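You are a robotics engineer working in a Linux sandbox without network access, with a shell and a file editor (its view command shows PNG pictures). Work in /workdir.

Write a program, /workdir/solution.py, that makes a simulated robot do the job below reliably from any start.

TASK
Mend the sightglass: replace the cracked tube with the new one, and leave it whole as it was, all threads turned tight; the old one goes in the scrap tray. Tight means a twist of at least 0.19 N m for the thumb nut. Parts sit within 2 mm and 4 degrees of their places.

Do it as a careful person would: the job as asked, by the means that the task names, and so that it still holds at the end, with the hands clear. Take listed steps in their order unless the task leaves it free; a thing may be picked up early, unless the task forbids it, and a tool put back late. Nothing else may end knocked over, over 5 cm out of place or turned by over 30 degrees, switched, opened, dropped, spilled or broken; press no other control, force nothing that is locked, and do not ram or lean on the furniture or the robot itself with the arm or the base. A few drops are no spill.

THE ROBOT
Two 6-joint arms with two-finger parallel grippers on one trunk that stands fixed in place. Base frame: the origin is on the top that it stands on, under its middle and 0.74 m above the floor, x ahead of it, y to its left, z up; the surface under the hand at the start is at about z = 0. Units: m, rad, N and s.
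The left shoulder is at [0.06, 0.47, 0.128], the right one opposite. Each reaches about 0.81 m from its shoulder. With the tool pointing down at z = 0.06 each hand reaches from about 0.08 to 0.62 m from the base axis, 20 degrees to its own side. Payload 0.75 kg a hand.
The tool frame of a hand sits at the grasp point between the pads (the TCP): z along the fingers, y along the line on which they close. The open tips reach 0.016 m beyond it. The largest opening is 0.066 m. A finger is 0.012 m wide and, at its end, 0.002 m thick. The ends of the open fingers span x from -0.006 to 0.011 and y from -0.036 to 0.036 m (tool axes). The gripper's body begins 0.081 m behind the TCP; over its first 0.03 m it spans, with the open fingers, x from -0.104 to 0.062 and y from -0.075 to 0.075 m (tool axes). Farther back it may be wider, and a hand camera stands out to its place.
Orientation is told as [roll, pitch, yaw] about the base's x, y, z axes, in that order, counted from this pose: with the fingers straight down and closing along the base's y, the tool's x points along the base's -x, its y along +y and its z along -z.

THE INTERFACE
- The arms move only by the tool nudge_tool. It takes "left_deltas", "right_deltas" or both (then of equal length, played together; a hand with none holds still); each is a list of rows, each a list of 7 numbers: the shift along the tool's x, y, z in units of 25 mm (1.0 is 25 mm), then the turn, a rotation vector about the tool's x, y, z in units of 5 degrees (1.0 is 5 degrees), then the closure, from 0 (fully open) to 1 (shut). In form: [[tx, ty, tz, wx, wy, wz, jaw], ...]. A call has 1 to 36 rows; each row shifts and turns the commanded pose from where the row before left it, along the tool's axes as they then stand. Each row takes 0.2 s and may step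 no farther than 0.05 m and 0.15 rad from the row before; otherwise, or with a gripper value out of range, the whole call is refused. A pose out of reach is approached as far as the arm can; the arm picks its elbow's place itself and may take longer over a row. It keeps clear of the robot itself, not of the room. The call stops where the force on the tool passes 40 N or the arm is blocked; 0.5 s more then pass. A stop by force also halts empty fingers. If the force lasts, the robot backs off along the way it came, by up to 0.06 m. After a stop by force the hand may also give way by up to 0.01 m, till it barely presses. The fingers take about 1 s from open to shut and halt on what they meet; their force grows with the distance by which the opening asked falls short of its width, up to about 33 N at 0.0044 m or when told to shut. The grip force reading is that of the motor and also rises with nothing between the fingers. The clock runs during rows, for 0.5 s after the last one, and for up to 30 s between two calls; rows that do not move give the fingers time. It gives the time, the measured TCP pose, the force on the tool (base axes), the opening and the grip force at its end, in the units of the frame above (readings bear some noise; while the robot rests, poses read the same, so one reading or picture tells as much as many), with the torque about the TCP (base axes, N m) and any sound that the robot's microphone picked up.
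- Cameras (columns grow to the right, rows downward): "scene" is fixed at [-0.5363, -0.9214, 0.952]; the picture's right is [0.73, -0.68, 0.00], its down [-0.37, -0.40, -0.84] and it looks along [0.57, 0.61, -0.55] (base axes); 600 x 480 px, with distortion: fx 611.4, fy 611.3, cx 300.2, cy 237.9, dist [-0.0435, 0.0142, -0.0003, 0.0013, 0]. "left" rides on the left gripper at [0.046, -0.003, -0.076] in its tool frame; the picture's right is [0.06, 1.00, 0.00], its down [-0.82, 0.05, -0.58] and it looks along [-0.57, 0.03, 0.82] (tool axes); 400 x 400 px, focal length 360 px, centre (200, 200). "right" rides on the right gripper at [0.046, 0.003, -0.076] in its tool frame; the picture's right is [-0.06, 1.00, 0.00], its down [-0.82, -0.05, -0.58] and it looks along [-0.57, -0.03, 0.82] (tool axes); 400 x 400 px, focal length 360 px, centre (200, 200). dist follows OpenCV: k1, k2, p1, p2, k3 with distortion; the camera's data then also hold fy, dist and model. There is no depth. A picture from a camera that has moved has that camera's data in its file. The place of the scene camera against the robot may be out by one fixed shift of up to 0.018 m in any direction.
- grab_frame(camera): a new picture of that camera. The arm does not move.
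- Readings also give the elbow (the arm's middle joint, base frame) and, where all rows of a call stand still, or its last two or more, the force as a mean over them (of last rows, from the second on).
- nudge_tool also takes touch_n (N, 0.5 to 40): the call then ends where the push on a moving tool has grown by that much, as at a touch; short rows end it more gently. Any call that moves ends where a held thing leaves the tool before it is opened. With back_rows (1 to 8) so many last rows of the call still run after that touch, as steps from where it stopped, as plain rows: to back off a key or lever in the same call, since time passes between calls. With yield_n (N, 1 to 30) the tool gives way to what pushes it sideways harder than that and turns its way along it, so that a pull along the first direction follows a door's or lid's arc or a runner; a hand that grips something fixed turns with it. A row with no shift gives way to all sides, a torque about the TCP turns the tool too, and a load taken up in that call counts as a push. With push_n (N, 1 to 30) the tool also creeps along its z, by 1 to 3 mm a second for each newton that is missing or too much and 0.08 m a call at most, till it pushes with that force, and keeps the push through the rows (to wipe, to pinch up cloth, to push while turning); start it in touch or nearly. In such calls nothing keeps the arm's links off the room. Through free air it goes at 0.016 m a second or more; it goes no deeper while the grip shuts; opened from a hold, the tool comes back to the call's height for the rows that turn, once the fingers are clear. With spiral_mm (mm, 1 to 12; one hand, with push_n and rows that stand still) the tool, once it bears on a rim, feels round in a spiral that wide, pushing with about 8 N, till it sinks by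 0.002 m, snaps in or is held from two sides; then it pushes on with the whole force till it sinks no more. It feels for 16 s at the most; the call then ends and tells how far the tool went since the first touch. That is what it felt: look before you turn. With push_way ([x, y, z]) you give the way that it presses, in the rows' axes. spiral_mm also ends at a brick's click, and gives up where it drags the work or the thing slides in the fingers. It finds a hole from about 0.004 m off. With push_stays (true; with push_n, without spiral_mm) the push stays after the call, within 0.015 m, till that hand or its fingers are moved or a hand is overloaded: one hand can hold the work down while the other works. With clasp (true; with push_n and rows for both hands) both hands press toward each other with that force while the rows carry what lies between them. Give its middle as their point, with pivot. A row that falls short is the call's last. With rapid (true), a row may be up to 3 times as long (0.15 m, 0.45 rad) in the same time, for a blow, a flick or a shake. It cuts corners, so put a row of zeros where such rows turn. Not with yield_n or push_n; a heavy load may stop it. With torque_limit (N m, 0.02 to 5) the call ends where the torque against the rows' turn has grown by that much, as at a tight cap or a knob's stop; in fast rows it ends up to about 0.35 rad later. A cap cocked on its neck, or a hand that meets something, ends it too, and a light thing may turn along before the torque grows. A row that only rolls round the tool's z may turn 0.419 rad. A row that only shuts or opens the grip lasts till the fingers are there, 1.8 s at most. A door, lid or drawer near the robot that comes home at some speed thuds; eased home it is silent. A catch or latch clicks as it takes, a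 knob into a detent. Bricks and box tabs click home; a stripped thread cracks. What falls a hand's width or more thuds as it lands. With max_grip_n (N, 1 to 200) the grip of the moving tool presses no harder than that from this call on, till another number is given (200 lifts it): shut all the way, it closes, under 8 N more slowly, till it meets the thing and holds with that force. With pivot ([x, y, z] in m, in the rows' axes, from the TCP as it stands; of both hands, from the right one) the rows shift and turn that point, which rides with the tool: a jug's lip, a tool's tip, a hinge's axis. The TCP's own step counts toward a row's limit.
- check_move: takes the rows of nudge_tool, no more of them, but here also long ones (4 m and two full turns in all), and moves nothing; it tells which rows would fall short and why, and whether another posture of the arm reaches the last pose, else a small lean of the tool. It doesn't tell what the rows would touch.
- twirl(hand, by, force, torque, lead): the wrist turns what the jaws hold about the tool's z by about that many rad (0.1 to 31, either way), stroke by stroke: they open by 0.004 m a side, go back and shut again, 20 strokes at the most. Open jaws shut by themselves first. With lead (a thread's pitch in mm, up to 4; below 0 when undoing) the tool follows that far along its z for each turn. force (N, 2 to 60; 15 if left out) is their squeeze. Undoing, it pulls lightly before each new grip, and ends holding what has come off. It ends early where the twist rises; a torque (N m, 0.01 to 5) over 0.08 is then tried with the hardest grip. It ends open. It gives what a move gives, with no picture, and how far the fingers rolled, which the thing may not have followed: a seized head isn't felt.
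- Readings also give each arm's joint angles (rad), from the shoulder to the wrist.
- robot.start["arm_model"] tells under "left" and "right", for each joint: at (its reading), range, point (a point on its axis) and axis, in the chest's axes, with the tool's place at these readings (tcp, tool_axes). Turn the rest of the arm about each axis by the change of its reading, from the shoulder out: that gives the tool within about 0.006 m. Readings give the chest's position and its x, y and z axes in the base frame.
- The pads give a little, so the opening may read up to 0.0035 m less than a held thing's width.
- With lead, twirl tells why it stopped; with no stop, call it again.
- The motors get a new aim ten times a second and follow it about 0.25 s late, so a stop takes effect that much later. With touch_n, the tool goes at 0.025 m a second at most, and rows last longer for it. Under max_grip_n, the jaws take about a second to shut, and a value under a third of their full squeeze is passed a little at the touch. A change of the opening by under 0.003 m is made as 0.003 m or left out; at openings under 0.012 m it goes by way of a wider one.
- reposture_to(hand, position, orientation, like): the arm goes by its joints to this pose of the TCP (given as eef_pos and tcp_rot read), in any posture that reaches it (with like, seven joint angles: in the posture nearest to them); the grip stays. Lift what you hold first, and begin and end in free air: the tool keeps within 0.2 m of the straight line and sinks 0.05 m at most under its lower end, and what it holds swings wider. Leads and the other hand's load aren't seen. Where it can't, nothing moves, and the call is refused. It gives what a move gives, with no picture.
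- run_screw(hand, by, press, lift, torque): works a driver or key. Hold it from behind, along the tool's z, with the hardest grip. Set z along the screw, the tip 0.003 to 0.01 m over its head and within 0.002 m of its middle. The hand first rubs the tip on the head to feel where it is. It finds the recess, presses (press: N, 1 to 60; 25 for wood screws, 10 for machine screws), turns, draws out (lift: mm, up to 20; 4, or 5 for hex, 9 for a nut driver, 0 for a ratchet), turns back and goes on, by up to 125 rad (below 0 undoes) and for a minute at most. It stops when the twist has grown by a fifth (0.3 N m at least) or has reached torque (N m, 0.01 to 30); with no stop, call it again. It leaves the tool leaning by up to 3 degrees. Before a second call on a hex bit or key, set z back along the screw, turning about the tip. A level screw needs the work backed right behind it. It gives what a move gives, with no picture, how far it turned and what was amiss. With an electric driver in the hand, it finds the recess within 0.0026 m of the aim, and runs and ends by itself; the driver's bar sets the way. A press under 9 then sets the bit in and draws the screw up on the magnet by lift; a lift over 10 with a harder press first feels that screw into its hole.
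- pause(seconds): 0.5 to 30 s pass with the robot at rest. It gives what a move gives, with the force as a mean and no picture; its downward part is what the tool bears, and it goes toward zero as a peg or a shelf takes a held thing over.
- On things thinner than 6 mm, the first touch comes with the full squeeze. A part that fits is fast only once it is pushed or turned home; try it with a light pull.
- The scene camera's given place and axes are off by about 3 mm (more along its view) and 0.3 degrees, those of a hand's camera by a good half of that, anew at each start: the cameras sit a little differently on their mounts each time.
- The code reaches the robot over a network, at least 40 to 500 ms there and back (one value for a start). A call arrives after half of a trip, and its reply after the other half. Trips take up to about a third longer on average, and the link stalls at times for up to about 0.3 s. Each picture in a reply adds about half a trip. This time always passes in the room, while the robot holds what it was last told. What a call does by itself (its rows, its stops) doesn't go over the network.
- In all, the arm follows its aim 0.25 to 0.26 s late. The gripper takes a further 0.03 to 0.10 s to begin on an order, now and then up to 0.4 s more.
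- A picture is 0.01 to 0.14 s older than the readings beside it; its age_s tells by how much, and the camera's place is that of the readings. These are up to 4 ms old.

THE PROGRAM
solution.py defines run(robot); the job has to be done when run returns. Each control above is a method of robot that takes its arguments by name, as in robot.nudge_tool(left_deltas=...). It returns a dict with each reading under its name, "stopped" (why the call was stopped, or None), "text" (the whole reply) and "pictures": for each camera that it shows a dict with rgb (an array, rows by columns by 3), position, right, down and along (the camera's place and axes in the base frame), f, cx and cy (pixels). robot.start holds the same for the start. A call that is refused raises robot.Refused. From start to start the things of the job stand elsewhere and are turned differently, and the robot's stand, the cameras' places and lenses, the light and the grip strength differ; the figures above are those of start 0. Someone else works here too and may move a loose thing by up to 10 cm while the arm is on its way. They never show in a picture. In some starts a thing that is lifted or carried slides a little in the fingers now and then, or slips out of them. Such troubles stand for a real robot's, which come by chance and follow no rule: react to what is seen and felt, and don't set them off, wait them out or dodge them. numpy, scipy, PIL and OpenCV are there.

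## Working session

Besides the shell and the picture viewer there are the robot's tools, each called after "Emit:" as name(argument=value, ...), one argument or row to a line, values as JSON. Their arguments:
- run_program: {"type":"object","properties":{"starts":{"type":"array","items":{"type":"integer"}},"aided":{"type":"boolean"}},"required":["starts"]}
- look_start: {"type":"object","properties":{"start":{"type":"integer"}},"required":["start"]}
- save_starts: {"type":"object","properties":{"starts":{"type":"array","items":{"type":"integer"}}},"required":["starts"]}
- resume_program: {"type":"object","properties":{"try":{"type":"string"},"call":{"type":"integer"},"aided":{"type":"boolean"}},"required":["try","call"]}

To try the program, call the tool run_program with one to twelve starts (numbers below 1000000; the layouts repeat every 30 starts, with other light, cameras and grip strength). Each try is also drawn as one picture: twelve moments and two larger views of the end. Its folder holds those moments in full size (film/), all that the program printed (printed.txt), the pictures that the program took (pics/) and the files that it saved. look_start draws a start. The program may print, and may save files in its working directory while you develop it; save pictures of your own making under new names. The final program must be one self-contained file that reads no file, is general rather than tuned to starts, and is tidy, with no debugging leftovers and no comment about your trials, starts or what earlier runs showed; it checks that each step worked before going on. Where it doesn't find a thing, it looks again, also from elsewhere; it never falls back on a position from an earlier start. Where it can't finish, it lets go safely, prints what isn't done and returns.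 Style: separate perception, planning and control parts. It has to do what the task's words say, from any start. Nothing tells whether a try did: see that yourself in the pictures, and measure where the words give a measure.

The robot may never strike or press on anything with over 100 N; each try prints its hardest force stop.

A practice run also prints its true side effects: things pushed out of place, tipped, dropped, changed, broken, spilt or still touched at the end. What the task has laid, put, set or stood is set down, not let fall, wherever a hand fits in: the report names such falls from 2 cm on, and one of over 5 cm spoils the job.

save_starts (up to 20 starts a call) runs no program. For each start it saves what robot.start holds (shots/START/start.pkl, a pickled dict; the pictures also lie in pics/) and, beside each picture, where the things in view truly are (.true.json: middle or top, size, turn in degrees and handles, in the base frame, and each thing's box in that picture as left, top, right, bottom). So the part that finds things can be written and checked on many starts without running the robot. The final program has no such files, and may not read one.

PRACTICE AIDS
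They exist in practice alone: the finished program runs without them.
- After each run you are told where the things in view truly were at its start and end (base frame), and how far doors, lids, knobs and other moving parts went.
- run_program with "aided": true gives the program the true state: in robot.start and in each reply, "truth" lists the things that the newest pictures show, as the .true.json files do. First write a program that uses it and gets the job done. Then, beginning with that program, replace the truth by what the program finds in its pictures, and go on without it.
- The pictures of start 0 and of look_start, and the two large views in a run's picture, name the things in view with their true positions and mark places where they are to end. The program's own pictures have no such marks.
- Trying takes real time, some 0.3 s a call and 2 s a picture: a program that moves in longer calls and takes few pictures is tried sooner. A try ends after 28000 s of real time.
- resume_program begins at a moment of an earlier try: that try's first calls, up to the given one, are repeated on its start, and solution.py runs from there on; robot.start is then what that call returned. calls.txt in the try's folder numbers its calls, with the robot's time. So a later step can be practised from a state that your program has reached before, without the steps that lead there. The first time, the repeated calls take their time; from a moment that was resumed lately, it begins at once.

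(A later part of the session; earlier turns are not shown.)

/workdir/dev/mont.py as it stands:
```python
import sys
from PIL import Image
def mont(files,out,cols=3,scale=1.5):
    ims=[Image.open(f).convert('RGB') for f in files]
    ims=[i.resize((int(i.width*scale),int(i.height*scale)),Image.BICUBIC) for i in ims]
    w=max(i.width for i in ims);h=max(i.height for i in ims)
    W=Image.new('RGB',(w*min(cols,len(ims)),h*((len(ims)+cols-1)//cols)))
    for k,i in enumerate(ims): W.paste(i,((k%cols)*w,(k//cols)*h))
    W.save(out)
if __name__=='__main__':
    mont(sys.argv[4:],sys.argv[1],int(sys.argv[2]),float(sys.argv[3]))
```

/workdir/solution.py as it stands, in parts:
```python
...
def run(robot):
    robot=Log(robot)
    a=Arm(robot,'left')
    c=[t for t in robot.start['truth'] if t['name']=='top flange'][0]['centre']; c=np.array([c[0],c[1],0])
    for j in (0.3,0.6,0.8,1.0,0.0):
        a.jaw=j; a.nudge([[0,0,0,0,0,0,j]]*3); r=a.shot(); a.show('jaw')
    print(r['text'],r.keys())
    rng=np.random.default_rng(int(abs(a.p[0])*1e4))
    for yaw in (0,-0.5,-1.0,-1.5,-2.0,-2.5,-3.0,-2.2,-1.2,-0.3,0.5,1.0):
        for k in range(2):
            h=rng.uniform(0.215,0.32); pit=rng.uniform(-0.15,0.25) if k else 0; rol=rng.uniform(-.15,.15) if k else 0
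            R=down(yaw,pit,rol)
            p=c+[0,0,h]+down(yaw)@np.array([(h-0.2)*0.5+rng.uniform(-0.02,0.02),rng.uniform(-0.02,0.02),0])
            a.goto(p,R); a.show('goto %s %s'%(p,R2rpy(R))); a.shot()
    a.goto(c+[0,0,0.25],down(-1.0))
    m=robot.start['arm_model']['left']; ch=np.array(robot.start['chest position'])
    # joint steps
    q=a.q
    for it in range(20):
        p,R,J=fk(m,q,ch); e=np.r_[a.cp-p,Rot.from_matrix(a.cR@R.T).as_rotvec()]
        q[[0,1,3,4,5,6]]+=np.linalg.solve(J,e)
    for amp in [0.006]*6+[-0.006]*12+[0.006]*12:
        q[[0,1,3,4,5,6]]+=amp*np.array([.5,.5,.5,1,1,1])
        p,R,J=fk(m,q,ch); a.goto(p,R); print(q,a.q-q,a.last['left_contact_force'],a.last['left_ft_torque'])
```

View /workdir/pics/a.png

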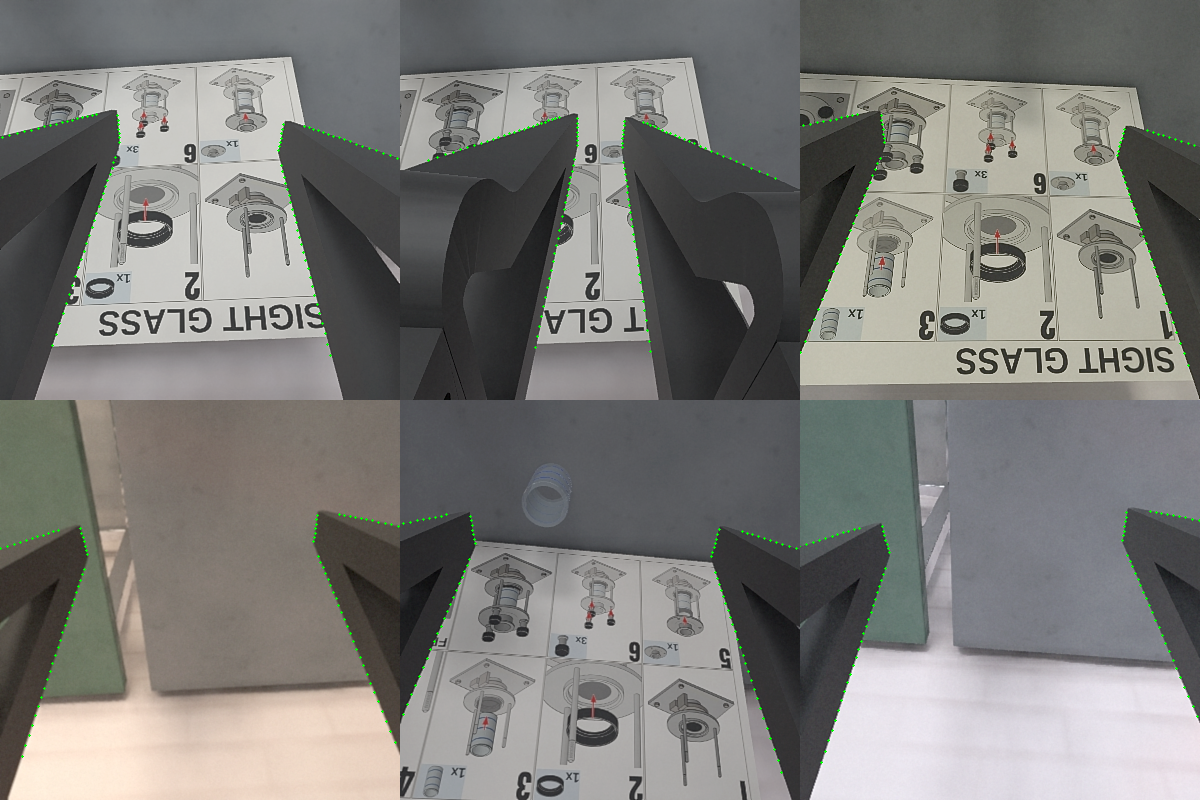

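```bash
mkdir -p /workdir/src; cd /workdir/src; cat > 10_geometry.py <<'E'
import cv2
import numpy as np
from scipy import ndimage
from scipy.spatial.transform import Rotation

# --------------------------------------------------------------------------------------
# Geometry
# --------------------------------------------------------------------------------------

MM = 0.001
DEG = np.pi / 180
FINGERS_DOWN = np.diag([-1.0, 1.0, -1.0])


def rot(vector):
    return cv2.Rodrigues(np.asarray(vector, float))[0]


def rotvec(matrix):
    return Rotation.from_matrix(matrix).as_rotvec()


def pose(position=(0, 0, 0), axes=None):
    T = np.eye(4)
    T[:3, 3] = position
    if axes is not None:
        T[:3, :3] = axes
    return T


def inverse(T):
    return pose(-T[:3, :3].T @ T[:3, 3], T[:3, :3].T)


def apply(T, points):
    return np.asarray(points) @ T[:3, :3].T + T[:3, 3]


def orthonormal(matrix):
    u, _, v = np.linalg.svd(np.asarray(matrix, float))
    return u @ v


def upright(x, y, z=0.0, yaw=0.0):
    return pose((x, y, z), rot((0, 0, yaw)))


def pointing_down(position, yaw):
    return pose(position, rot((0, 0, yaw)) @ FINGERS_DOWN)


def raised(T, height):
    return pose((0, 0, height)) @ T


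def at_height(T, z):
    return raised(T, z - T[2, 3])


def displaced(T, step):
    """T shifted by step[:3] and turned about its own origin by step[3:], in outer axes."""
    return pose(T[:3, 3] + step[:3], rot(step[3:]) @ T[:3, :3])


def gap(start, goal):
    """The step that displaces start to goal."""
    return np.r_[goal[:3, 3] - start[:3, 3], rotvec(goal[:3, :3] @ start[:3, :3].T)]


def heading(T):
    """Turn about the vertical, for parts and for a hand that points down alike."""
    return np.arctan2(-T[0, 1], T[1, 1])


def tilt(T):
    return np.arccos(min(1.0, abs(T[2, 2])))


def wrapped(angle, period=2 * np.pi):
    return (angle + period / 2) % period - period / 2


def direction(angle):
    return np.array([np.cos(angle), np.sin(angle), 0.0])


def spread(shift, turn):
    """Six standard deviations of a pose, each given as one number or as three."""
    return np.r_[np.broadcast_to(shift, 3), np.broadcast_to(turn, 3)] + 1e-7


class Shape:
    """A rigid thing made of parallel cylinders, with the edges that show in pictures.

    solids   (x, y, inner radius, outer radius, bottom, top): these hide what lies behind
    circles  (x, y, radius, z, contrast)
    walls    (x, y, radius, bottom, top, contrast): the two outlines of a cylinder
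    lines    (from, to, contrast)
    contrast is +1 where the outside is brighter, -1 where it is darker, 0 for either.
    """

    def __init__(self, solids=(), circles=(), walls=(), lines=()):
        self.solids, self.circles = list(solids), list(circles)
        self.walls, self.lines = list(walls), list(lines)

    def __add__(self, other):
        return Shape(self.solids + other.solids, self.circles + other.circles,
                     self.walls + other.walls, self.lines + other.lines)

    def edges(self, eye, step):
        """Points on the edges as seen from eye: place, tangent, outward way, contrast."""
        runs = [(np.zeros((0, 3)), 0, 0, 0)]
        for x, y, r, z, contrast in self.circles:
            a = np.linspace(0, 2 * np.pi, max(16, int(2 * np.pi * r / step)), endpoint=False)
            out = np.c_[np.cos(a), np.sin(a), 0 * a]
            runs.append((out * r + (x, y, z), np.cross((0, 0, 1), out), out, contrast))
        for x, y, r, z0, z1, contrast in self.walls:
            dx, dy = eye[0] - x, eye[1] - y
            half = np.arccos(r / max(np.hypot(dx, dy), r))
            n = max(2, int((z1 - z0) / step))
            rise = np.outer(z0 + (z1 - z0) * (np.arange(n) + 0.5) / n, (0, 0, 1))
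            for side in (half, -half):
                out = direction(np.arctan2(dy, dx) + side)
                runs.append((rise + out * r + (x, y, 0), (0, 0, 1), out, contrast))
        for a, b, contrast in self.lines:
            way = np.subtract(b, a)
            n = max(2, int(np.linalg.norm(way) / step))
            along = way / np.linalg.norm(way)
            runs.append((a + np.outer((np.arange(n) + 0.5) / n, way), along,
                         np.cross(along, (0, 0, 1)), contrast))
        points, tangents, outward = (
            np.concatenate([np.broadcast_to(run[k], run[0].shape) for run in runs])
            for k in range(3))
        return points, tangents, outward, np.concatenate([np.full(len(r[0]), r[3]) for r in runs])

    def hides(self, points, eye, skin=0.3 * MM):
        """Which points lie behind this thing, as seen from eye."""
        ray = eye - points
        rise = np.where(abs(ray[:, 2]) < 1e-9, 1e-9, ray[:, 2])
        run = (ray[:, :2] ** 2).sum(1) + 1e-12
        hidden = np.zeros(len(points), bool)
        for x, y, inner, outer, z0, z1 in self.solids:
            a, b = (z0 + skin - points[:, 2]) / rise, (z1 - skin - points[:, 2]) / rise
            first, last = np.clip(np.minimum(a, b), 0, 1), np.clip(np.maximum(a, b), 0, 1)
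            origin = points[:, :2] - (x, y)
            closest = np.clip(-(origin * ray[:, :2]).sum(1) / run, first, last)
            near, enter, leave = (np.hypot(*(origin + ray[:, :2] * t[:, None]).T)
                                  for t in (closest, first, last))
            in_wall = np.maximum(enter, leave) > inner + skin * (inner > 0)
            hidden |= (last > first) & (near < outer - skin) & in_wall
        return hidden


class Body:
    """A shape at a pose. With a spread, a fit to pictures may move it by about that much."""

    def __init__(self, shape, T, spread=None):
        self.shape, self.T, self.spread = shape, T, spread
        self.support = 0.0
        self.points = 0
        self.information = None
E
cat > 20_parts.py <<'E'


# --------------------------------------------------------------------------------------
# The parts. Each has its origin in the middle of its foot.
# --------------------------------------------------------------------------------------

ROD_CIRCLE = 0.044
ROD_PLACES = [ROD_CIRCLE * direction(k * 120 * DEG) for k in range(3)]
NUT_SEAT, NUT_HEIGHT, NUT_RADIUS = 0.146, 0.036, 0.0124
FLANGE_SEAT = 0.136
TUBE_SEAT = 0.061


def nut_shape():
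    r, neck, top = NUT_RADIUS, 0.0235, NUT_HEIGHT
    return Shape([(0, 0, 0, r, neck, top), (0, 0, 0, 0.0068, 0, neck), (0, 0, 0, 0.009, 0, 0.003)],
                 [(0, 0, r, top, 1), (0, 0, r, neck, 1), (0, 0, 0.009, 0.001, 0)],
                 [(0, 0, r, neck, top, 1), (0, 0, 0.0068, 0.003, neck, 0)])


def flange_shape():
    bore, lip, rim = 0.0173, 0.0252, 0.0539
    return Shape([(0, 0, bore, rim, 0.005, 0.011), (0, 0, bore, 0.0193, 0.011, 0.030),
                  (0, 0, bore, lip, 0.030, 0.0337)],
                 [(0, 0, rim, 0.011, 0), (0, 0, rim, 0.005, 0), (0, 0, lip, 0.0337, 0),
                  (0, 0, bore, 0.0337, 1)])


def stand_shape():
    rim = 0.0539
    corners = [(x * 0.0601, y * 0.0697, 0.006) for x, y in ((1, 1), (-1, 1), (-1, -1), (1, -1))]
    return Shape([(0, 0, 0, rim, 0.0535, 0.0594), (0, 0, 0, 0.02, 0, 0.0535)],
                 [(0, 0, rim, 0.0594, 0)], [],
                 [(corners[k - 1], corners[k], 0) for k in range(4)])


NUT, FLANGE, STAND = nut_shape(), flange_shape(), stand_shape()
OLD_TUBE = Shape([(0, 0, 0.018, 0.022, 0, 0.076)])

# The outline of one finger as its camera sees it, in tool axes, from its gripping face.
FINGER = np.array([[17.3, 23.8, -30.0], [8.2, 3.1, 16.5], [8.2, 0.0, 16.5],
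                   [-1.5, 0.0, 16.5], [-21.7, 5.7, -40.0]]) * MM
FINGER_TIP = 0.0165
JAW_TRAVEL = 0.066


def finger_outlines(opening):
    return [FINGER * (1, side, 1) + (0, side * opening / 2, 0) for side in (-1, 1)]


def fingers_shape(opening):
    return Shape(lines=[(outline[k], outline[k + 1], 0)
                        for outline in finger_outlines(opening) for k in (0, 2, 3)])
E
cat > 30_perception.py <<'E'


# --------------------------------------------------------------------------------------
# Perception: fitting shapes to the edges in pictures
# --------------------------------------------------------------------------------------

def camera_pose(picture):
    axes = np.array([picture["right"], picture["down"], picture["along"]]).T
    return pose(picture["position"], orthonormal(axes))


class View:
    """A picture with its camera's pose. With a spread, a fit may correct that pose."""

    def __init__(self, picture, T=None, spread=None):
        self.rgb = np.asarray(picture["rgb"])
        self.T = camera_pose(picture) if T is None else T
        self.spread = spread
        self.information = None
        self.focal = np.array([picture["f"], picture.get("fy", picture["f"])])
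        self.centre = np.array([picture["cx"], picture["cy"]]) - 0.5
        if "dist" in picture:
            K = np.eye(3)
            K[:2, :2], K[:2, 2] = np.diag(self.focal), self.centre
            self.rgb = cv2.undistort(self.rgb, K, np.asarray(picture["dist"], float))
        self.tone = cv2.GaussianBlur(16 * np.sqrt(self.rgb.astype(np.float32) + 4), (0, 0), 0.8)
        self.gx = cv2.Sobel(self.tone, cv2.CV_32F, 1, 0, scale=1 / 8)
        self.gy = cv2.Sobel(self.tone, cv2.CV_32F, 0, 1, scale=1 / 8)
        self.clear = np.zeros(self.rgb.shape[:2], np.uint8)
        self.clear[3:-3, 3:-3] = 1

    def local(self, points):
        return (np.asarray(points) - self.T[:3, 3]) @ self.T[:3, :3]

    def project(self, points):
        X = self.local(points)
        return X[..., :2] / np.maximum(X[..., 2:], 1e-3) * self.focal + self.centre

    def rays(self, pixels):
        flat = (np.asarray(pixels) - self.centre) / self.focal
        return np.concatenate([flat, np.ones_like(flat[..., :1])], -1) @ self.T[:3, :3].T

    def on_plane(self, pixels, z):
        ray = self.rays(pixels)
        return self.T[:3, 3] + ray * (z - self.T[2, 3]) / np.minimum(ray[..., 2:], -1e-3)

    def shows(self, points):
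        """Which points fall on the part of the picture that the fingers leave free."""
        size = np.array(self.clear.shape[::-1])
        x, y = np.moveaxis(np.clip(np.round(self.project(points)), 0, size - 1).astype(int), -1, 0)
        return (self.clear[y, x] > 0) & (self.local(points)[..., 2] > 0.02)

    def mask_fingers(self, tool, opening):
        height = self.clear.shape[0]
        covered = np.zeros_like(self.clear)
        for side, outline in zip((-1, 1), finger_outlines(opening)):
            u = self.project(apply(tool, outline))
            outer, lower = u[0] + 3 * (u[0] - u[1]), u[4] + 2 * (u[4] - u[3])
            corner = (outer[0] + side * height, 3 * height)
            cv2.fillPoly(covered, [np.round([outer, *u, lower, corner]).astype(np.int32)], 1)
        self.clear[cv2.dilate(covered, np.ones((7, 7), np.uint8)) > 0] = 0

    def edge_candidates(self, pixels, normals, contrast, reach):
        """Offsets and strengths of the edges that cross each normal within reach pixels."""
        t = np.arange(-reach, reach + 0.01, 0.5)
        tangents = np.c_[-normals[:, 1], normals[:, 0]]
        across = along = 0
        for k in (-1.5, 0, 1.5):
            at = pixels[:, None] + normals[:, None] * t[:, None] + k * tangents[:, None]
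            at = at.astype(np.float32)
            gx, gy = (cv2.remap(g, at[..., 0], at[..., 1], cv2.INTER_LINEAR) / 3
                      for g in (self.gx, self.gy))
            across = across + gx * normals[:, None, :1] + gy * normals[:, None, 1:]
            along = along + gx * tangents[:, None, :1] + gy * tangents[:, None, 1:]
        strength = np.sqrt((across ** 2).mean(2))
        fitting = np.sqrt((along ** 2).mean(2)) < 0.5 * strength + 0.3
        fitting &= across.mean(2) * contrast[:, None] >= 0
        a, b, c = strength[:, :-2], strength[:, 1:-1], strength[:, 2:]
        peak = (b > a) & (b >= c) & (b > 0.5) & fitting[:, 1:-1]
        offset = t[1:-1] + 0.25 * (a - c) / np.minimum(a - 2 * b + c, -1e-6)
        return np.where(peak, offset, 0), np.where(peak, b ** 2 / (b ** 2 + 4), 0)


class Outline:
    """The edge points of one body that a view should show."""

    def __init__(self, view, body, others=(), spacing=5.0):
        eye = view.T[:3, 3]
        distance = np.linalg.norm(body.T[:3, 3] - eye)
        step = np.clip(spacing * distance / view.focal[0], 0.8 * MM, 8 * MM)
        own, tangents, outward, contrast = body.shape.edges(apply(inverse(body.T), eye), step)
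        points = apply(body.T, own)
        keep = view.shows(points)
        for other in {body, *others}:
            back = inverse(other.T)
            keep &= ~other.shape.hides(apply(back, points), apply(back, eye))
        self.view, self.body = view, body
        self.own, self.contrast, points = own[keep], contrast[keep], points[keep]
        self.pixels = view.project(points)
        t, o = (view.project(points + 1e-4 * v[keep] @ body.T[:3, :3].T) - self.pixels
                for v in (tangents, outward))
        normals = np.c_[t[:, 1], -t[:, 0]] / (np.linalg.norm(t, axis=1)[:, None] + 1e-12)
        self.normals = normals * np.where((normals * o).sum(1) < 0, -1, 1)[:, None]
        self.offsets = self.strengths = None

    def search(self, reach):
        self.offsets, self.strengths = self.view.edge_candidates(
            self.pixels, self.normals, self.contrast, reach)

    def match(self, sigma):
        """Each point's distance to its edge, the trust in that, and its pixels per metre."""
        view, points = self.view, apply(self.body.T, self.own)
        moved = ((view.project(points) - self.pixels) * self.normals).sum(1)
        miss = self.offsets - moved[:, None]
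        weight = self.strengths * np.exp(-0.5 * (miss / sigma) ** 2)
        if sigma < 2.5:
            weight = weight * (weight == weight.max(1, keepdims=True))
        total = weight.sum(1)
        X, n = view.local(points), self.normals * view.focal
        depth = np.maximum(X[:, 2:], 1e-3)
        slope = np.c_[n, -(n * X[:, :2] / depth).sum(1)] / depth @ view.T[:3, :3].T
        return (weight * miss).sum(1) / (total + 1e-9), total / (total + 0.15), slope, points


def fit(views, bodies, blur=4.0, anchors=None):
    """Move all views and bodies that have a spread until the edges agree.

    blur is how many pixels the first guess may be off by; anchors are the poses that the
    spreads refer to, where these differ from the first guess.
    """
    free = [item for item in [*views, *bodies] if item.spread is not None]
    anchors = {**{item: item.T for item in free}, **(anchors or {})}
    columns = {item: slice(6 * k, 6 * k + 6) for k, item in enumerate(free)}
    prior = np.concatenate([np.zeros(0)] + [item.spread ** -2.0 for item in free])
    stages = [s for s in (12.0, 8.0, 5.0, 3.0, 2.0, 1.4) if s <= blur] + [1.0, 1.0]
    for sigma in stages:
        outlines = [Outline(view, body, bodies) for view in views for body in bodies]
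        outlines = [outline for outline in outlines if len(outline.own)]
        for outline in outlines:
            outline.search(int(3 * sigma) + 2)
        for _ in range(4):
            H, g = np.zeros((len(prior), len(prior))), np.zeros(len(prior))
            trusts = {body: [np.zeros(0)] for body in bodies}
            for outline in outlines:
                miss, trust, slope, points = outline.match(sigma)
                trusts[outline.body].append(trust)
                J = np.zeros((len(miss), len(prior)))
                for item, sign in ((outline.view, -1), (outline.body, 1)):
                    if item in columns:
                        lever = np.cross(points - item.T[:3, 3], slope)
                        J[:, columns[item]] = sign * np.c_[slope, lever]
                weight = trust / (4 * sigma ** 2)
                H += J.T @ (J * weight[:, None])
                g += J.T @ (weight * miss)
            if not free:
                break
            strayed = np.concatenate([gap(anchors[item], item.T) for item in free])
            step = np.linalg.solve(H + np.diag(prior), g - prior * strayed)
            for item in free:
                item.T = displaced(item.T, step[columns[item]])
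                item.information = H[columns[item], columns[item]]
    for body in bodies:
        trust = np.concatenate(trusts[body])
        body.points, body.support = len(trust), trust.sum() / max(len(trust), 1)


def support(bodies):
    return sum(b.support * b.points for b in bodies) / max(1, sum(b.points for b in bodies))


class EdgeMap:
    """Edge strength of a view by direction, blurred, for scoring many guesses quickly."""

    BINS = 24

    def __init__(self, view, blur=1.5):
        power = (view.gx ** 2 + view.gy ** 2).mean(2)
        angle = np.arctan2(view.gy.mean(2), view.gx.mean(2))
        strength = power / (power + 9) * view.clear
        maps = []
        for k in range(self.BINS):
            m = strength * np.maximum(0, np.cos(angle - 2 * np.pi * k / self.BINS)) ** 8
            m = cv2.GaussianBlur(cv2.dilate(m.astype(np.float32), None), (0, 0), blur)
            maps.append(m - cv2.GaussianBlur(m, (0, 0), 8 * blur))
        self.maps = np.concatenate([maps, np.maximum(maps, np.roll(maps, self.BINS // 2, 0))])

    def layers(self, normals, contrast, roll=0.0):
        angle = np.arctan2(normals[:, 1], normals[:, 0]) + roll + np.pi * (contrast < 0)
        layer = np.round(angle / (2 * np.pi) * self.BINS).astype(int) % self.BINS
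        return layer + self.BINS * (contrast == 0)

    def best_shift(self, pixels, layers, reach):
        """The shift of all pixels, up to reach, that puts most of them on their edges."""
        height, width = self.maps.shape[1:]
        total = np.zeros((2 * reach + 1, 2 * reach + 1), np.float32)
        for (x, y), layer in zip(np.round(pixels).astype(int) - reach, layers):
            x0, y0 = max(x, 0), max(y, 0)
            x1, y1 = min(x + 2 * reach + 1, width), min(y + 2 * reach + 1, height)
            if x1 > x0 and y1 > y0:
                total[y0 - y:y1 - y, x0 - x:x1 - x] += self.maps[layer, y0:y1, x0:x1]
        row, column = np.unravel_index(total.argmax(), total.shape)
        return total[row, column] / max(len(pixels), 1), np.array([column, row]) - reach


def align_roughly(view, bodies, item, reach, scales=(1.0,), rolls=(0.0,)):
    """Slide the bodies' outline over the picture and move item, a view or body, to match."""
    shown = bodies if item is view else [item]
    outlines = [Outline(view, body, bodies, spacing=8.0) for body in shown]
    pixels, normals, contrast = (np.concatenate([getattr(o, name) for o in outlines])
                                 for name in ("pixels", "normals", "contrast"))
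    if len(pixels) < 10:
        return
    edges, middle, found = EdgeMap(view), pixels.mean(0), []
    for scale in scales:
        for roll in rolls:
            warped = (pixels - middle) @ (scale * rot((0, 0, roll))[:2, :2]).T + middle
            score, shift = edges.best_shift(warped, edges.layers(normals, contrast, roll), reach)
            found.append((score, warped + shift))
    target = max(found, key=lambda f: f[0])[1]
    anchor = item.T

    def misses(step):
        item.T = displaced(anchor, step * item.spread)
        seen = np.concatenate([view.project(apply(o.body.T, o.own)) for o in outlines])
        return np.r_[(seen - target).ravel() / np.sqrt(len(target)), step]

    misses(least_squares(misses, np.zeros(6))[0])


def least_squares(misses, x, rounds=5):
    """Gauss-Newton on parameters of about unit size; gives the solution and its covariance."""
    for _ in range(rounds):
        r = misses(x)
        J = np.array([misses(x + 1e-3 * e) - r for e in np.eye(len(x))]).T / 1e-3
        covariance = np.linalg.inv(J.T @ J)
        x = x - covariance @ J.T @ r
    return x, covariance
E
cat > 50_arm.py <<'E'


# --------------------------------------------------------------------------------------
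# Control: the arm's kinematics, its calibration and friction-aware motion
# --------------------------------------------------------------------------------------

class Unfinished(Exception):
    """A step that could not be done."""


class Chain:
    """Nominal kinematics of one arm, from the robot's own description."""

    def __init__(self, model, chest):
        self.used = [k for k, axis in enumerate(model["axis"]) if np.linalg.norm(axis) > 0.5]
        axes = np.array(model["axis"])[self.used]
        self.axes = axes / np.linalg.norm(axes, axis=1)[:, None]
        self.points = np.array(model["point"])[self.used] + chest
        self.home = np.array(model["at"])[self.used]
        self.low, self.high = np.array(model["range"])[self.used].T
        self.tool = pose(np.add(model["tcp"], chest), orthonormal(model["tool_axes"]).T)
        self.shoulder = self.points[1]

    def frames(self, q):
        T, axes, points = np.eye(4), [], []
        for axis, point, angle in zip(self.axes, self.points, q - self.home):
            axes.append(T[:3, :3] @ axis)
            points.append(apply(T, point))
            R = rot(axis * angle)
            T = T @ pose(point - R @ point, R)
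        return T @ self.tool, np.array(axes), np.array(points)

    def forward(self, q):
        return self.frames(q)[0]

    def solve(self, goal, q, forward=None):
        """Joint angles near q that put the tool at goal, or None."""
        for _ in range(40):
            T, axes, points = self.frames(q)
            miss = gap(forward(q) if forward else T, goal)
            if np.abs(miss).max() < 1e-5:
                return q if np.all((q > self.low) & (q < self.high)) else None
            J = np.c_[np.cross(axes, T[:3, 3] - points), axes].T
            step = J.T @ np.linalg.solve(J @ J.T + 1e-6 * np.eye(6), miss)
            q = q + step * min(1.0, 0.4 / np.abs(step).max())
        return None


class Calibration:
    """Where the camera truly is at given joint readings, learnt from views of the stand.

    The unknowns are an offset for each joint, the sag of shoulder and elbow under their
    load, the camera's seat on the hand, and the place of the stand.
    """

    PRIOR = np.r_[np.array([1.2, 0.8, 0.8, 2.5, 2.5, 3.5]) * DEG, 0.02, 0.02,
                  [1.0 * MM] * 3, [0.2 * DEG] * 3, 0.05, 0.05, 20 * DEG]
    SCATTER = spread(0.35 * MM, 0.1 * DEG)

    def __init__(self, chain, mount):
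        self.chain, self.mount = chain, mount
        self.stand_guess = np.zeros(3)
        self.x = np.zeros(len(self.PRIOR))
        self.sightings = []

    def camera(self, q, x=None):
        v = (self.x if x is None else x) * self.PRIOR
        points = self.chain.frames(q)[2]
        levers = np.linalg.norm(points[4, :2] - points[1:3, :2], axis=1) - (0.37, 0.3)
        offsets = v[:6] + np.r_[0, v[6:8] * levers, 0, 0, 0]
        return self.chain.forward(q + offsets) @ displaced(self.mount, v[8:14])

    def tool(self, q):
        return self.camera(q) @ inverse(self.mount)

    def stand(self, x=None):
        place = self.stand_guess + ((self.x if x is None else x) * self.PRIOR)[14:]
        return upright(place[0], place[1], 0, place[2])

    def add(self, q, view):
        """Take in a view whose pose was fitted to the stand."""
        stand = self.stand()
        turn = np.kron(np.eye(2), stand[:3, :3])
        covariance = np.linalg.inv(turn.T @ view.information @ turn + np.eye(6))
        weight = np.linalg.inv(np.linalg.cholesky(covariance + np.diag(self.SCATTER ** 2)))
        self.sightings.append((q, inverse(stand) @ view.T, weight))
        self.x = least_squares(self.misses, self.x, rounds=2)[0]

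    def misses(self, x):
        back, parts = inverse(self.stand(x)), [x]
        for q, seen, weight in self.sightings:
            miss = weight @ gap(seen, back @ self.camera(q, x))
            parts.append(miss / (1 + miss @ miss / 30) ** 0.25)
        return np.concatenate(parts)


class Hand:
    """One arm with its gripper and camera, commanded in true poses.

    A joint stands still until its aim leads it by the width of its friction band, so the
    aims that are sent lead each joint by that much in the way that it has to go.
    """

    BAND = np.array([3.0, 17.0, 8.0, 4.0, 5.5, 4.0]) * MM
    SAG = np.array([0.0, 8.0, 0.0, 0.0, 0.0, 0.0]) * MM
    STIFFNESS = np.array([80.0, 85.0, 130.0, 15.0, 35.0, 10.0])
    TORQUE_BIAS = np.array([0.0, 0.4, 0.15, 0.0, 0.0, 0.0])

    def __init__(self, robot, side):
        self.robot, self.side = robot, side
        start = robot.start
        self.chain = Chain(start["arm_model"][side], np.array(start["chest position"]))
        self.jaw = 0.0
        self.note(start)
        self.lead = np.zeros(6)
        picture = start["pictures"][side]
        self.given_mount = inverse(self.read_pose()) @ camera_pose(picture)
        self.calibration = Calibration(self.chain, self.given_mount)

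    # ---- readings

    def note(self, reply):
        self.reply = reply
        q = np.array(self.reading("joint angles"))[self.chain.used]
        finer = self.chain.solve(self.read_pose(), q)
        self.q = finer if finer is not None and np.abs(finer - q).max() < 0.02 else q
        return reply

    def reading(self, name):
        return self.reply[f"{self.side}_{name}"]

    def read_pose(self):
        R = Rotation.from_euler("xyz", self.reading("tcp_rot")).as_matrix()
        return pose(self.reading("eef_pos"), R @ FINGERS_DOWN)

    @property
    def T(self):
        return self.calibration.tool(self.q)

    @property
    def opening(self):
        return self.reading("width")

    def felt_lead(self):
        """How far each joint's aim leads it, judged by the motors' torque."""
        _, axes, points = self.chain.frames(self.q)
        force = self.reply.get(f"{self.side}_mean force", self.reading("contact_force"))
        torque = np.r_[np.cross(axes[:3], points[4] - points[:3]) @ force,
                       axes[3:] @ self.reading("ft_torque")]
        return (self.TORQUE_BIAS - torque) / self.STIFFNESS

    # ---- pictures

    def picture(self):
        return self.robot.grab_frame(camera=self.side)["pictures"][self.side]

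    def view(self, picture=None, spread=None):
        view = View(picture or self.picture(), self.calibration.camera(self.q), spread)
        view.mask_fingers(self.T, self.opening)
        return view

    def find_mount(self, picture):
        """Learn the camera's seat on the hand from the fingers in a picture."""
        view = View(picture, self.given_mount, spread(1.6 * MM, 0.17 * DEG))
        fingers = [Body(fingers_shape(self.opening), np.eye(4))]
        align_roughly(view, fingers, view, 30, scales=(0.94, 0.97, 1.0, 1.03, 1.06))
        fit([view], fingers, anchors={view: self.given_mount})
        self.calibration.mount = view.T
        return fingers[0].support

    # ---- motion

    def joints_for(self, goal, q=None):
        return self.chain.solve(goal, self.q if q is None else q, self.calibration.tool)

    def aim(self, q, lead):
        return self.chain.forward(q + lead - self.SAG)

    def rows(self, aims):
        rows = []
        for a, b in zip(aims, aims[1:]):
            step = inverse(a) @ b
            rows.append([*(step[:3, 3] / 0.025).tolist(),
                         *(rotvec(step[:3, :3]) / (5 * DEG)).tolist(), float(self.jaw)])
        return rows

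    def send(self, rows, **options):
        return self.note(self.robot.nudge_tool(**{f"{self.side}_deltas": rows}, **options))

    def follow(self, path, slack=0.0, **options):
        """Go through joint positions, one for each row."""
        q, lead = self.q, self.lead
        aims = [self.aim(q, lead)]
        for target in path:
            move = target - q
            lead = np.where(np.abs(move) > slack, np.sign(move) * self.BAND, lead - move)
            q = target
            aims.append(self.aim(q, lead))
        rows = self.rows(aims)
        for k in range(0, len(rows), 36):
            if self.send(rows[k:k + 36], **options)["stopped"]:
                self.lead = np.clip(self.felt_lead(), -self.BAND, self.BAND)
                return False
        self.lead = lead + q - self.q
        return True

    def line(self, goal, step, turn=0.11):
        start, q, path = self.T, self.q, []
        way = gap(start, goal)
        n = int(np.ceil(max(np.linalg.norm(way[:3]) / step, np.linalg.norm(way[3:]) / turn, 1)))
        for k in range(1, n + 1):
            q = self.joints_for(displaced(start, way * k / n), q)
            if q is None:
                raise Unfinished(f"the {self.side} hand cannot reach {np.round(goal[:3, 3], 3)}")
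            path.append(q)
        return path

    def move(self, goal, step=0.025, **options):
        self.lead = np.clip(self.lead, -self.BAND, self.BAND)
        return self.follow(self.line(goal, step), **options)

    def settle(self, goal, within=0.6 * MM, tries=6):
        """Correct the pose till the tool is at goal."""
        for _ in range(tries):
            miss = gap(self.T, goal)
            if np.linalg.norm(miss[:3] * (1, 1, 0.6)) < within and np.linalg.norm(miss[3:]) < 25 * within:
                return True
            self.move(goal, slack=0.6 * MM)
        return False

    def grip(self, opening, **options):
        self.jaw = float(np.clip(1 - opening / JAW_TRAVEL, 0, 1))
        self.send([[0, 0, 0, 0, 0, 0, self.jaw]] * 2, **options)
        return self.opening
E
cat > ../dev/devtools.py <<'E'


# ---------------- dev tools ----------------
import pickle, json, sys, os, time
np.set_printoptions(precision=2, suppress=True, linewidth=220)
class Log:
    def __init__(s,robot):
        s._r=robot; s.start=robot.start; s.Refused=robot.Refused; s.n=0; s.truth=robot.start.get('truth'); s.t=0
        s._f=open('log.pkl','wb'); s.note('start',{},robot.start)
    def note(s,name,k,r):
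        pickle.dump((name,k,r),s._f); s._f.flush()
    def __getattr__(s,name):
        def f(**k):
            r=getattr(s._r,name)(**k); s.n+=1; s.note(name,k,r); s.truth=r.get('truth',s.truth); s.t=r.get('t',s.t); return r
        return f
def readlog(d):
    f=open(d+'/log.pkl','rb'); o=[]
    while True:
        try: o.append(pickle.load(f))
        except EOFError: return o
_out=None; _log=None
def say(*a):
    global _out
    if _out is None: _out=open('say.txt','w')
    print('[%s]'%(_log.n if _log else ''),*a,file=_out,flush=True)
def extra(r): return [l for l in r['text'].split('\n') if not l.startswith(('left_','right_','t:','chest','left joints','right joints'))]
def show(h,tag='',goal=None):
    r=h.reply; T=h.T
    say(tag,'t',r['t'],'p',T[:3,3]*1e3,'yaw %.1f tilt %.1f'%(heading(T)/DEG,tilt(T)/DEG),'' if goal is None else 'miss %s'%(gap(goal,T)*np.r_[[1e3]*3,[1/DEG]*3]),'w',h.opening,'g',h.reading('grasp_force'),'F',h.reading('contact_force'),'T',h.reading('ft_torque'),r['stopped'] or '',extra(r) or '')
def truths(log,names=('nut','flange','seal','tube')):
    return '; '.join('%s %s y%s t%s'%(t['name'],t['centre'],t['yaw'],t['tilt']) for t in log.truth if any(n in t['name'] for n in names) and 'centre' in t)
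def overlay(view,bodies,sc=1.5):
    im=cv2.resize(view.rgb,None,fx=sc,fy=sc,interpolation=cv2.INTER_CUBIC); im=(255*(im/255.)**0.7).astype(np.uint8)
    for b in bodies:
        o=Outline(view,b,bodies)
        if not len(o.own): continue
        o.search(5); w=o.match(1.0)[1]
        for u,k in zip(o.pixels,w): cv2.circle(im,tuple(np.round((u+.5)*sc-.5).astype(int).tolist()),1,(0,255,0) if k>.5 else (255,0,0),-1)
    return im
def save(ims,path,cols=3):
    h=max(i.shape[0] for i in ims);w=max(i.shape[1] for i in ims); W=np.zeros((h*((len(ims)+cols-1)//cols),w*min(cols,len(ims)),3),np.uint8)
    for k,i in enumerate(ims): W[k//cols*h:k//cols*h+i.shape[0],k%cols*w:k%cols*w+i.shape[1]]=i
    cv2.imwrite(path,W[...,::-1])
E
cat > ../dev/exp1.py <<'E'

def assembly(S,nuts=(0,1,2),flange=True,tube=True):
    b=[Body(STAND,S)]
    if tube: b.append(Body(OLD_TUBE,raised(S,TUBE_SEAT)))
    if flange: b.append(Body(FLANGE,raised(S,FLANGE_SEAT)))
    return b+[Body(NUT,S@pose(ROD_PLACES[k]+(0,0,NUT_SEAT))) for k in nuts]
def calibrate(h,c):
    cal=h.calibration; cal.stand_guess=np.array([c[0],c[1],0])
    say('mount',h.find_mount(h.robot.start['pictures']['left']),gap(h.given_mount,cal.mount)*1e3)
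    for k,(yaw,z,back) in enumerate(((-0.6,.27,.04),(0.3,.25,.035),(-0.6,.22,.02),(-1.5,.27,.045),(-2.4,.24,.03),(-1.2,.215,0.015))):
        S=cal.stand(); h.move(pointing_down(S[:3,3]+(0,0,z)-back*direction(yaw),yaw))
        v=h.view(spread=spread(0.015,4*DEG) if k==0 else spread(0.004,1.5*DEG)); b=assembly(S); T0=v.T
        align_roughly(v,b,v,70 if k==0 else 20,(0.92,0.96,1,1.04,1.08) if k==0 else (1,),(-.08,-.04,0,.04,.08) if k==0 else (0,))
        fit([v],b,5.0,{v:T0}); cal.add(h.q,v); say('cal',support(b),gap(T0,v.T)*1e3,gap(cal.camera(h.q),cal.stand()@inverse(S)@v.T)*1e3)
    say('cal',cal.x*cal.PRIOR*1e3)
def run(robot):
    global _log
    robot=_log=Log(robot)
    h=Hand(robot,'left')
    calibrate(h,[t for t in robot.truth if t['name']=='top flange'][0]['centre'])
    S=h.calibration.stand()
    n=apply(S,ROD_PLACES[1])
    h.grip(0.040)
    G=pointing_down(n+(0,0,0.1885),-1.05)
    h.move(raised(G,0.02)); show(h,'above',raised(G,0.02))
    for i in range(4): h.move(raised(G,0.02),slack=0.0006); show(h,'above',raised(G,0.02))
    h.move(G,step=0.005); show(h,'down',G)
    for i in range(4): h.move(G,slack=0.0006); show(h,'down',G)
    h.picture(); h.grip(0); show(h,'shut',G); h.picture(); say(truths(robot))
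    for i in range(4):
        h.note(robot.twirl(hand='left',by=-6.28,force=30,lead=-1.0)); show(h,'twirl',G); h.picture(); robot.grab_frame(camera='scene'); say(truths(robot,['nut']))
E
cat > ../build.sh <<'E'
#!/bin/bash
cd /workdir; if [ -z "$1" ]; then cat src/*.py > solution.py; else cat src/*.py dev/devtools.py "$@" > solution.py; fi; cat src/*.py dev/devtools.py > dev/lib.py; python3 -m py_compile solution.py
E
chmod +x ../build.sh; ../build.sh dev/exp1.py
```

```text
(no output)
```

Emit:
run_program(
  starts=[2],
  aided=true,
)

```text
start 2: the program ran to its end; ended at 221 s after 38 calls; force stops 0; side effects: none; picture: runs/007_start2/film.png
truly, at the start (base frame, m): new tube middle [0.177, 0.252, 0.038], turned 138.0 degrees; top flange middle [0.17, 0.11, 0.152], turned -90.0 degrees; thumb nut middle [0.214, 0.11, 0.164], turned -90.0 degrees; thumb nut middle [0.148, 0.148, 0.164], turned -90.0 degrees; thumb nut middle [0.148, 0.072, 0.164], turned -90.0 degrees; cracked tube middle [0.17, 0.11, 0.099], turned -90.0 degrees; scrap tray top [0.119, -0.193, 0.004], turned -103.0 degrees; leaflet middle [0.454, 0.189, 0.133], turned -87.0 degrees
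truly, at the end (base frame, m): rubber seal middle [0.17, 0.11, 0.063], turned -90.0 degrees; new tube middle [0.177, 0.252, 0.038], turned 138.0 degrees; rubber seal middle [0.17, 0.11, 0.134], turned -90.0 degrees; top flange middle [0.17, 0.11, 0.152], turned -90.0 degrees; thumb nut middle [0.214, 0.11, 0.164], turned -90.0 degrees; thumb nut middle [0.148, 0.148, 0.166], turned 61.0 degrees; thumb nut middle [0.148, 0.072, 0.164], turned -90.0 degrees; cracked tube middle [0.17, 0.11, 0.099], turned -90.0 degrees; scrap tray top [0.119, -0.193, 0.004], turned -103.0 degrees; can bell middle [-0.1, 0.09, 0.015], turned -77.0 degrees; leaflet middle [0.454, 0.189, 0.133], turned -87.0 degrees; scrap tray middle [0.119, -0.193, 0.02], turned -103.0 degrees
```

```bash
cd /workdir/runs/007_start2; cat say.txt; ls pics | tail -20 | grep png | tr '\n' ' '; python3 /workdir/dev/mont.py /workdir/pics/a.png 3 1 $(ls pics/*left.png | tail -6)
```

```text
[0] mount 0.8503299721820148 [-0.26 -0.41 -1.79 -0.76 -1.58 -1.61]
[2] cal 0.7456927346480682 [  6.48   7.82   4.39   9.06  36.42 -66.37] [  5.22   6.45   3.38   6.98  28.44 -54.2 ]
[4] cal 0.7608182158045947 [  3.97   7.18   3.26  13.07  29.2  -56.4 ] [  2.57   5.33   2.45   8.03  21.87 -42.08]
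[6] cal 0.7647780695105362 [  3.87   4.43   2.78   5.83  24.29 -36.35] [  2.47   2.8    1.81   3.38  15.78 -22.56]
[8] cal 0.7531517879081145 [  3.41   2.32   0.66   0.56  14.52 -25.11] [ 0.92  0.74 -0.04 -0.75  3.61 -6.2 ]
[10] cal 0.758252787260829 [ 0.57  0.44  0.07  1.14  3.28 -5.71] [-0.06  0.09 -0.05  0.48 -0.01  0.42]
[12] cal 0.7406184006127453 [ 0.47  0.73  0.06 -3.73  2.6  -2.14] [ 0.39  0.58  0.04 -3.25  2.35 -1.77]
[12] cal [ -3.94  -6.32   0.    35.54  27.65 -58.56  -1.84   0.21  -0.22  -0.45  -0.3    0.44  -2.46   0.46  -8.74  -1.79   7.85]
[14] above t 20.2 p [140.46 145.6  207.92] yaw -60.3 tilt 0.2 miss [ 1.5  -0.54 -0.58  0.04 -0.24 -0.18] w 0.0399 g 0.2 F [3.6, -10.1, 3.0] T [0.19, 0.07, 0.0]  
[15] above t 21.1 p [138.06 147.42 208.16] yaw -60.4 tilt 0.2 miss [-0.9   1.27 -0.34  0.2   0.06 -0.19] w 0.0399 g 0.1 F [1.9, -8.6, 1.8] T [-0.17, -0.13, 0.0]  
[16] above t 21.9 p [138.98 145.52 208.12] yaw -59.8 tilt 0.3 miss [ 0.02 -0.63 -0.38 -0.28 -0.14  0.34] w 0.0399 g 0.1 F [-2.1, 8.9, -4.1] T [0.17, 0.1, -0.06]  
[17] above t 22.6 p [138.87 145.61 208.66] yaw -59.8 tilt 0.0 miss [-0.09 -0.54  0.16 -0.04  0.02  0.33] w 0.0399 g 0.0 F [-2.4, 6.1, -4.8] T [-0.21, -0.13, 0.0]  
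[18] above t 23.4 p [138.66 146.41 209.25] yaw -60.2 tilt 0.1 miss [-0.3   0.27  0.75 -0.06  0.03 -0.08] w 0.0399 g 0.0 F [2.7, -11.0, 2.8] T [0.03, -0.03, 0.04]  
[19] down t 25.1 p [140.05 146.43 189.8 ] yaw -60.2 tilt 0.3 miss [ 1.09  0.28  1.3  -0.04 -0.32 -0.05] w 0.0399 g 0.1 F [0.0, -0.1, 4.8] T [0.22, 0.13, -0.02]  
[20] down t 25.9 p [139.67 145.91 187.51] yaw -60.0 tilt 0.3 miss [ 0.71 -0.23 -0.99 -0.22 -0.25  0.2 ] w 0.0399 g 0.1 F [0.1, -2.2, 3.8] T [0.26, -0.03, -0.04]  
[21] down t 26.7 p [139.16 145.9  187.25] yaw -60.3 tilt 0.1 miss [ 0.19 -0.25 -1.25 -0.06  0.01 -0.16] w 0.0399 g 0.1 F [-2.1, 8.7, -4.3] T [-0.21, -0.15, -0.01]  
[22] down t 27.5 p [137.94 146.4  189.31] yaw -60.3 tilt 0.4 miss [-1.02  0.25  0.81  0.14  0.35 -0.13] w 0.0399 g 0.0 F [0.0, 0.7, -6.2] T [-0.22, -0.13, 0.0]  
[23] down t 28.3 p [138.35 145.91 189.68] yaw -60.3 tilt 0.2 miss [-0.62 -0.24  1.18 -0.02  0.17 -0.13] w 0.0399 g 0.0 F [2.4, -9.4, 1.6] T [0.19, 0.11, 0.05]  
[25] shut t 29.8 p [138.97 145.73 189.32] yaw -59.8 tilt 0.2 miss [ 0.   -0.41  0.82 -0.12 -0.18  0.35] w 0.0245 g 32.8 F [3.8, -8.5, 4.3] T [0.29, 0.15, 0.0]  
[26] new tube [0.177, 0.252, 0.038] y138.0 t0; rubber seal [0.17, 0.11, 0.134] y-90.0 t180; top flange [0.17, 0.11, 0.152] y-90.0 t0; thumb nut [0.214, 0.11, 0.164] y-90.0 t0; thumb nut [0.148, 0.148, 0.164] y-90.0 t0; thumb nut [0.148, 0.072, 0.164] y-90.0 t0; cracked tube [0.17, 0.11, 0.099] y-90.0 t0
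[27] twirl t 94.7 p [141.28 145.98 186.3 ] yaw 78.8 tilt 0.6 miss [  2.32  -0.17  -2.2   -0.32   0.68 138.97] w 0.0661 g 0.0 F [-0.8, 0.5, 3.4] T [0.21, 0.12, 0.0]  ['fingers rolled: -1.117', 'strokes: 3']
[29] thumb nut [0.214, 0.11, 0.164] y-90.0 t0; thumb nut [0.148, 0.148, 0.164] y-23.0 t0; thumb nut [0.148, 0.072, 0.164] y-90.0 t0
[30] twirl t 155.5 p [142.23 147.27 189.72] yaw 70.7 tilt 1.2 miss [  3.27   1.13   1.22   0.72   1.3  130.84] w 0.0661 g 0.0 F [-0.2, -0.4, 0.5] T [0.04, -0.05, -0.02]  ['fingers rolled: -1.431', 'strokes: 2']
[32] thumb nut [0.214, 0.11, 0.164] y-90.0 t0; thumb nut [0.148, 0.148, 0.164] y61.0 t0; thumb nut [0.148, 0.072, 0.164] y-90.0 t0
[33] twirl t 188.0 p [139.66 146.29 190.15] yaw 68.8 tilt 1.3 miss [  0.7    0.15   1.65   0.93   1.38 128.94] w 0.0385 g 0.0 F [1.0, -2.8, 1.8] T [0.25, 0.0, 0.04]  ['fingers rolled: -6.283', 'strokes: 3']
[35] thumb nut [0.214, 0.11, 0.164] y-90.0 t0; thumb nut [0.148, 0.148, 0.165] y61.0 t0; thumb nut [0.148, 0.072, 0.164] y-90.0 t0
[36] twirl t 220.6 p [140.56 147.46 189.54] yaw 67.5 tilt 1.2 miss [  1.59   1.31   1.04   0.89   1.22 127.62] w 0.0385 g 0.1 F [0.6, -0.4, -0.4] T [-0.19, 0.05, 0.02]  ['fingers rolled: -6.283', 'strokes: 3']
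[38] thumb nut [0.214, 0.11, 0.164] y-90.0 t0; thumb nut [0.148, 0.148, 0.166] y61.0 t0; thumb nut [0.148, 0.072, 0.164] y-90.0 t0
029_left.png 031_left.png 034_left.png 035_scene.png 038_left.png 039_scene.png 042_left.png 043_scene.png 046_left.png 047_scene.png 
```

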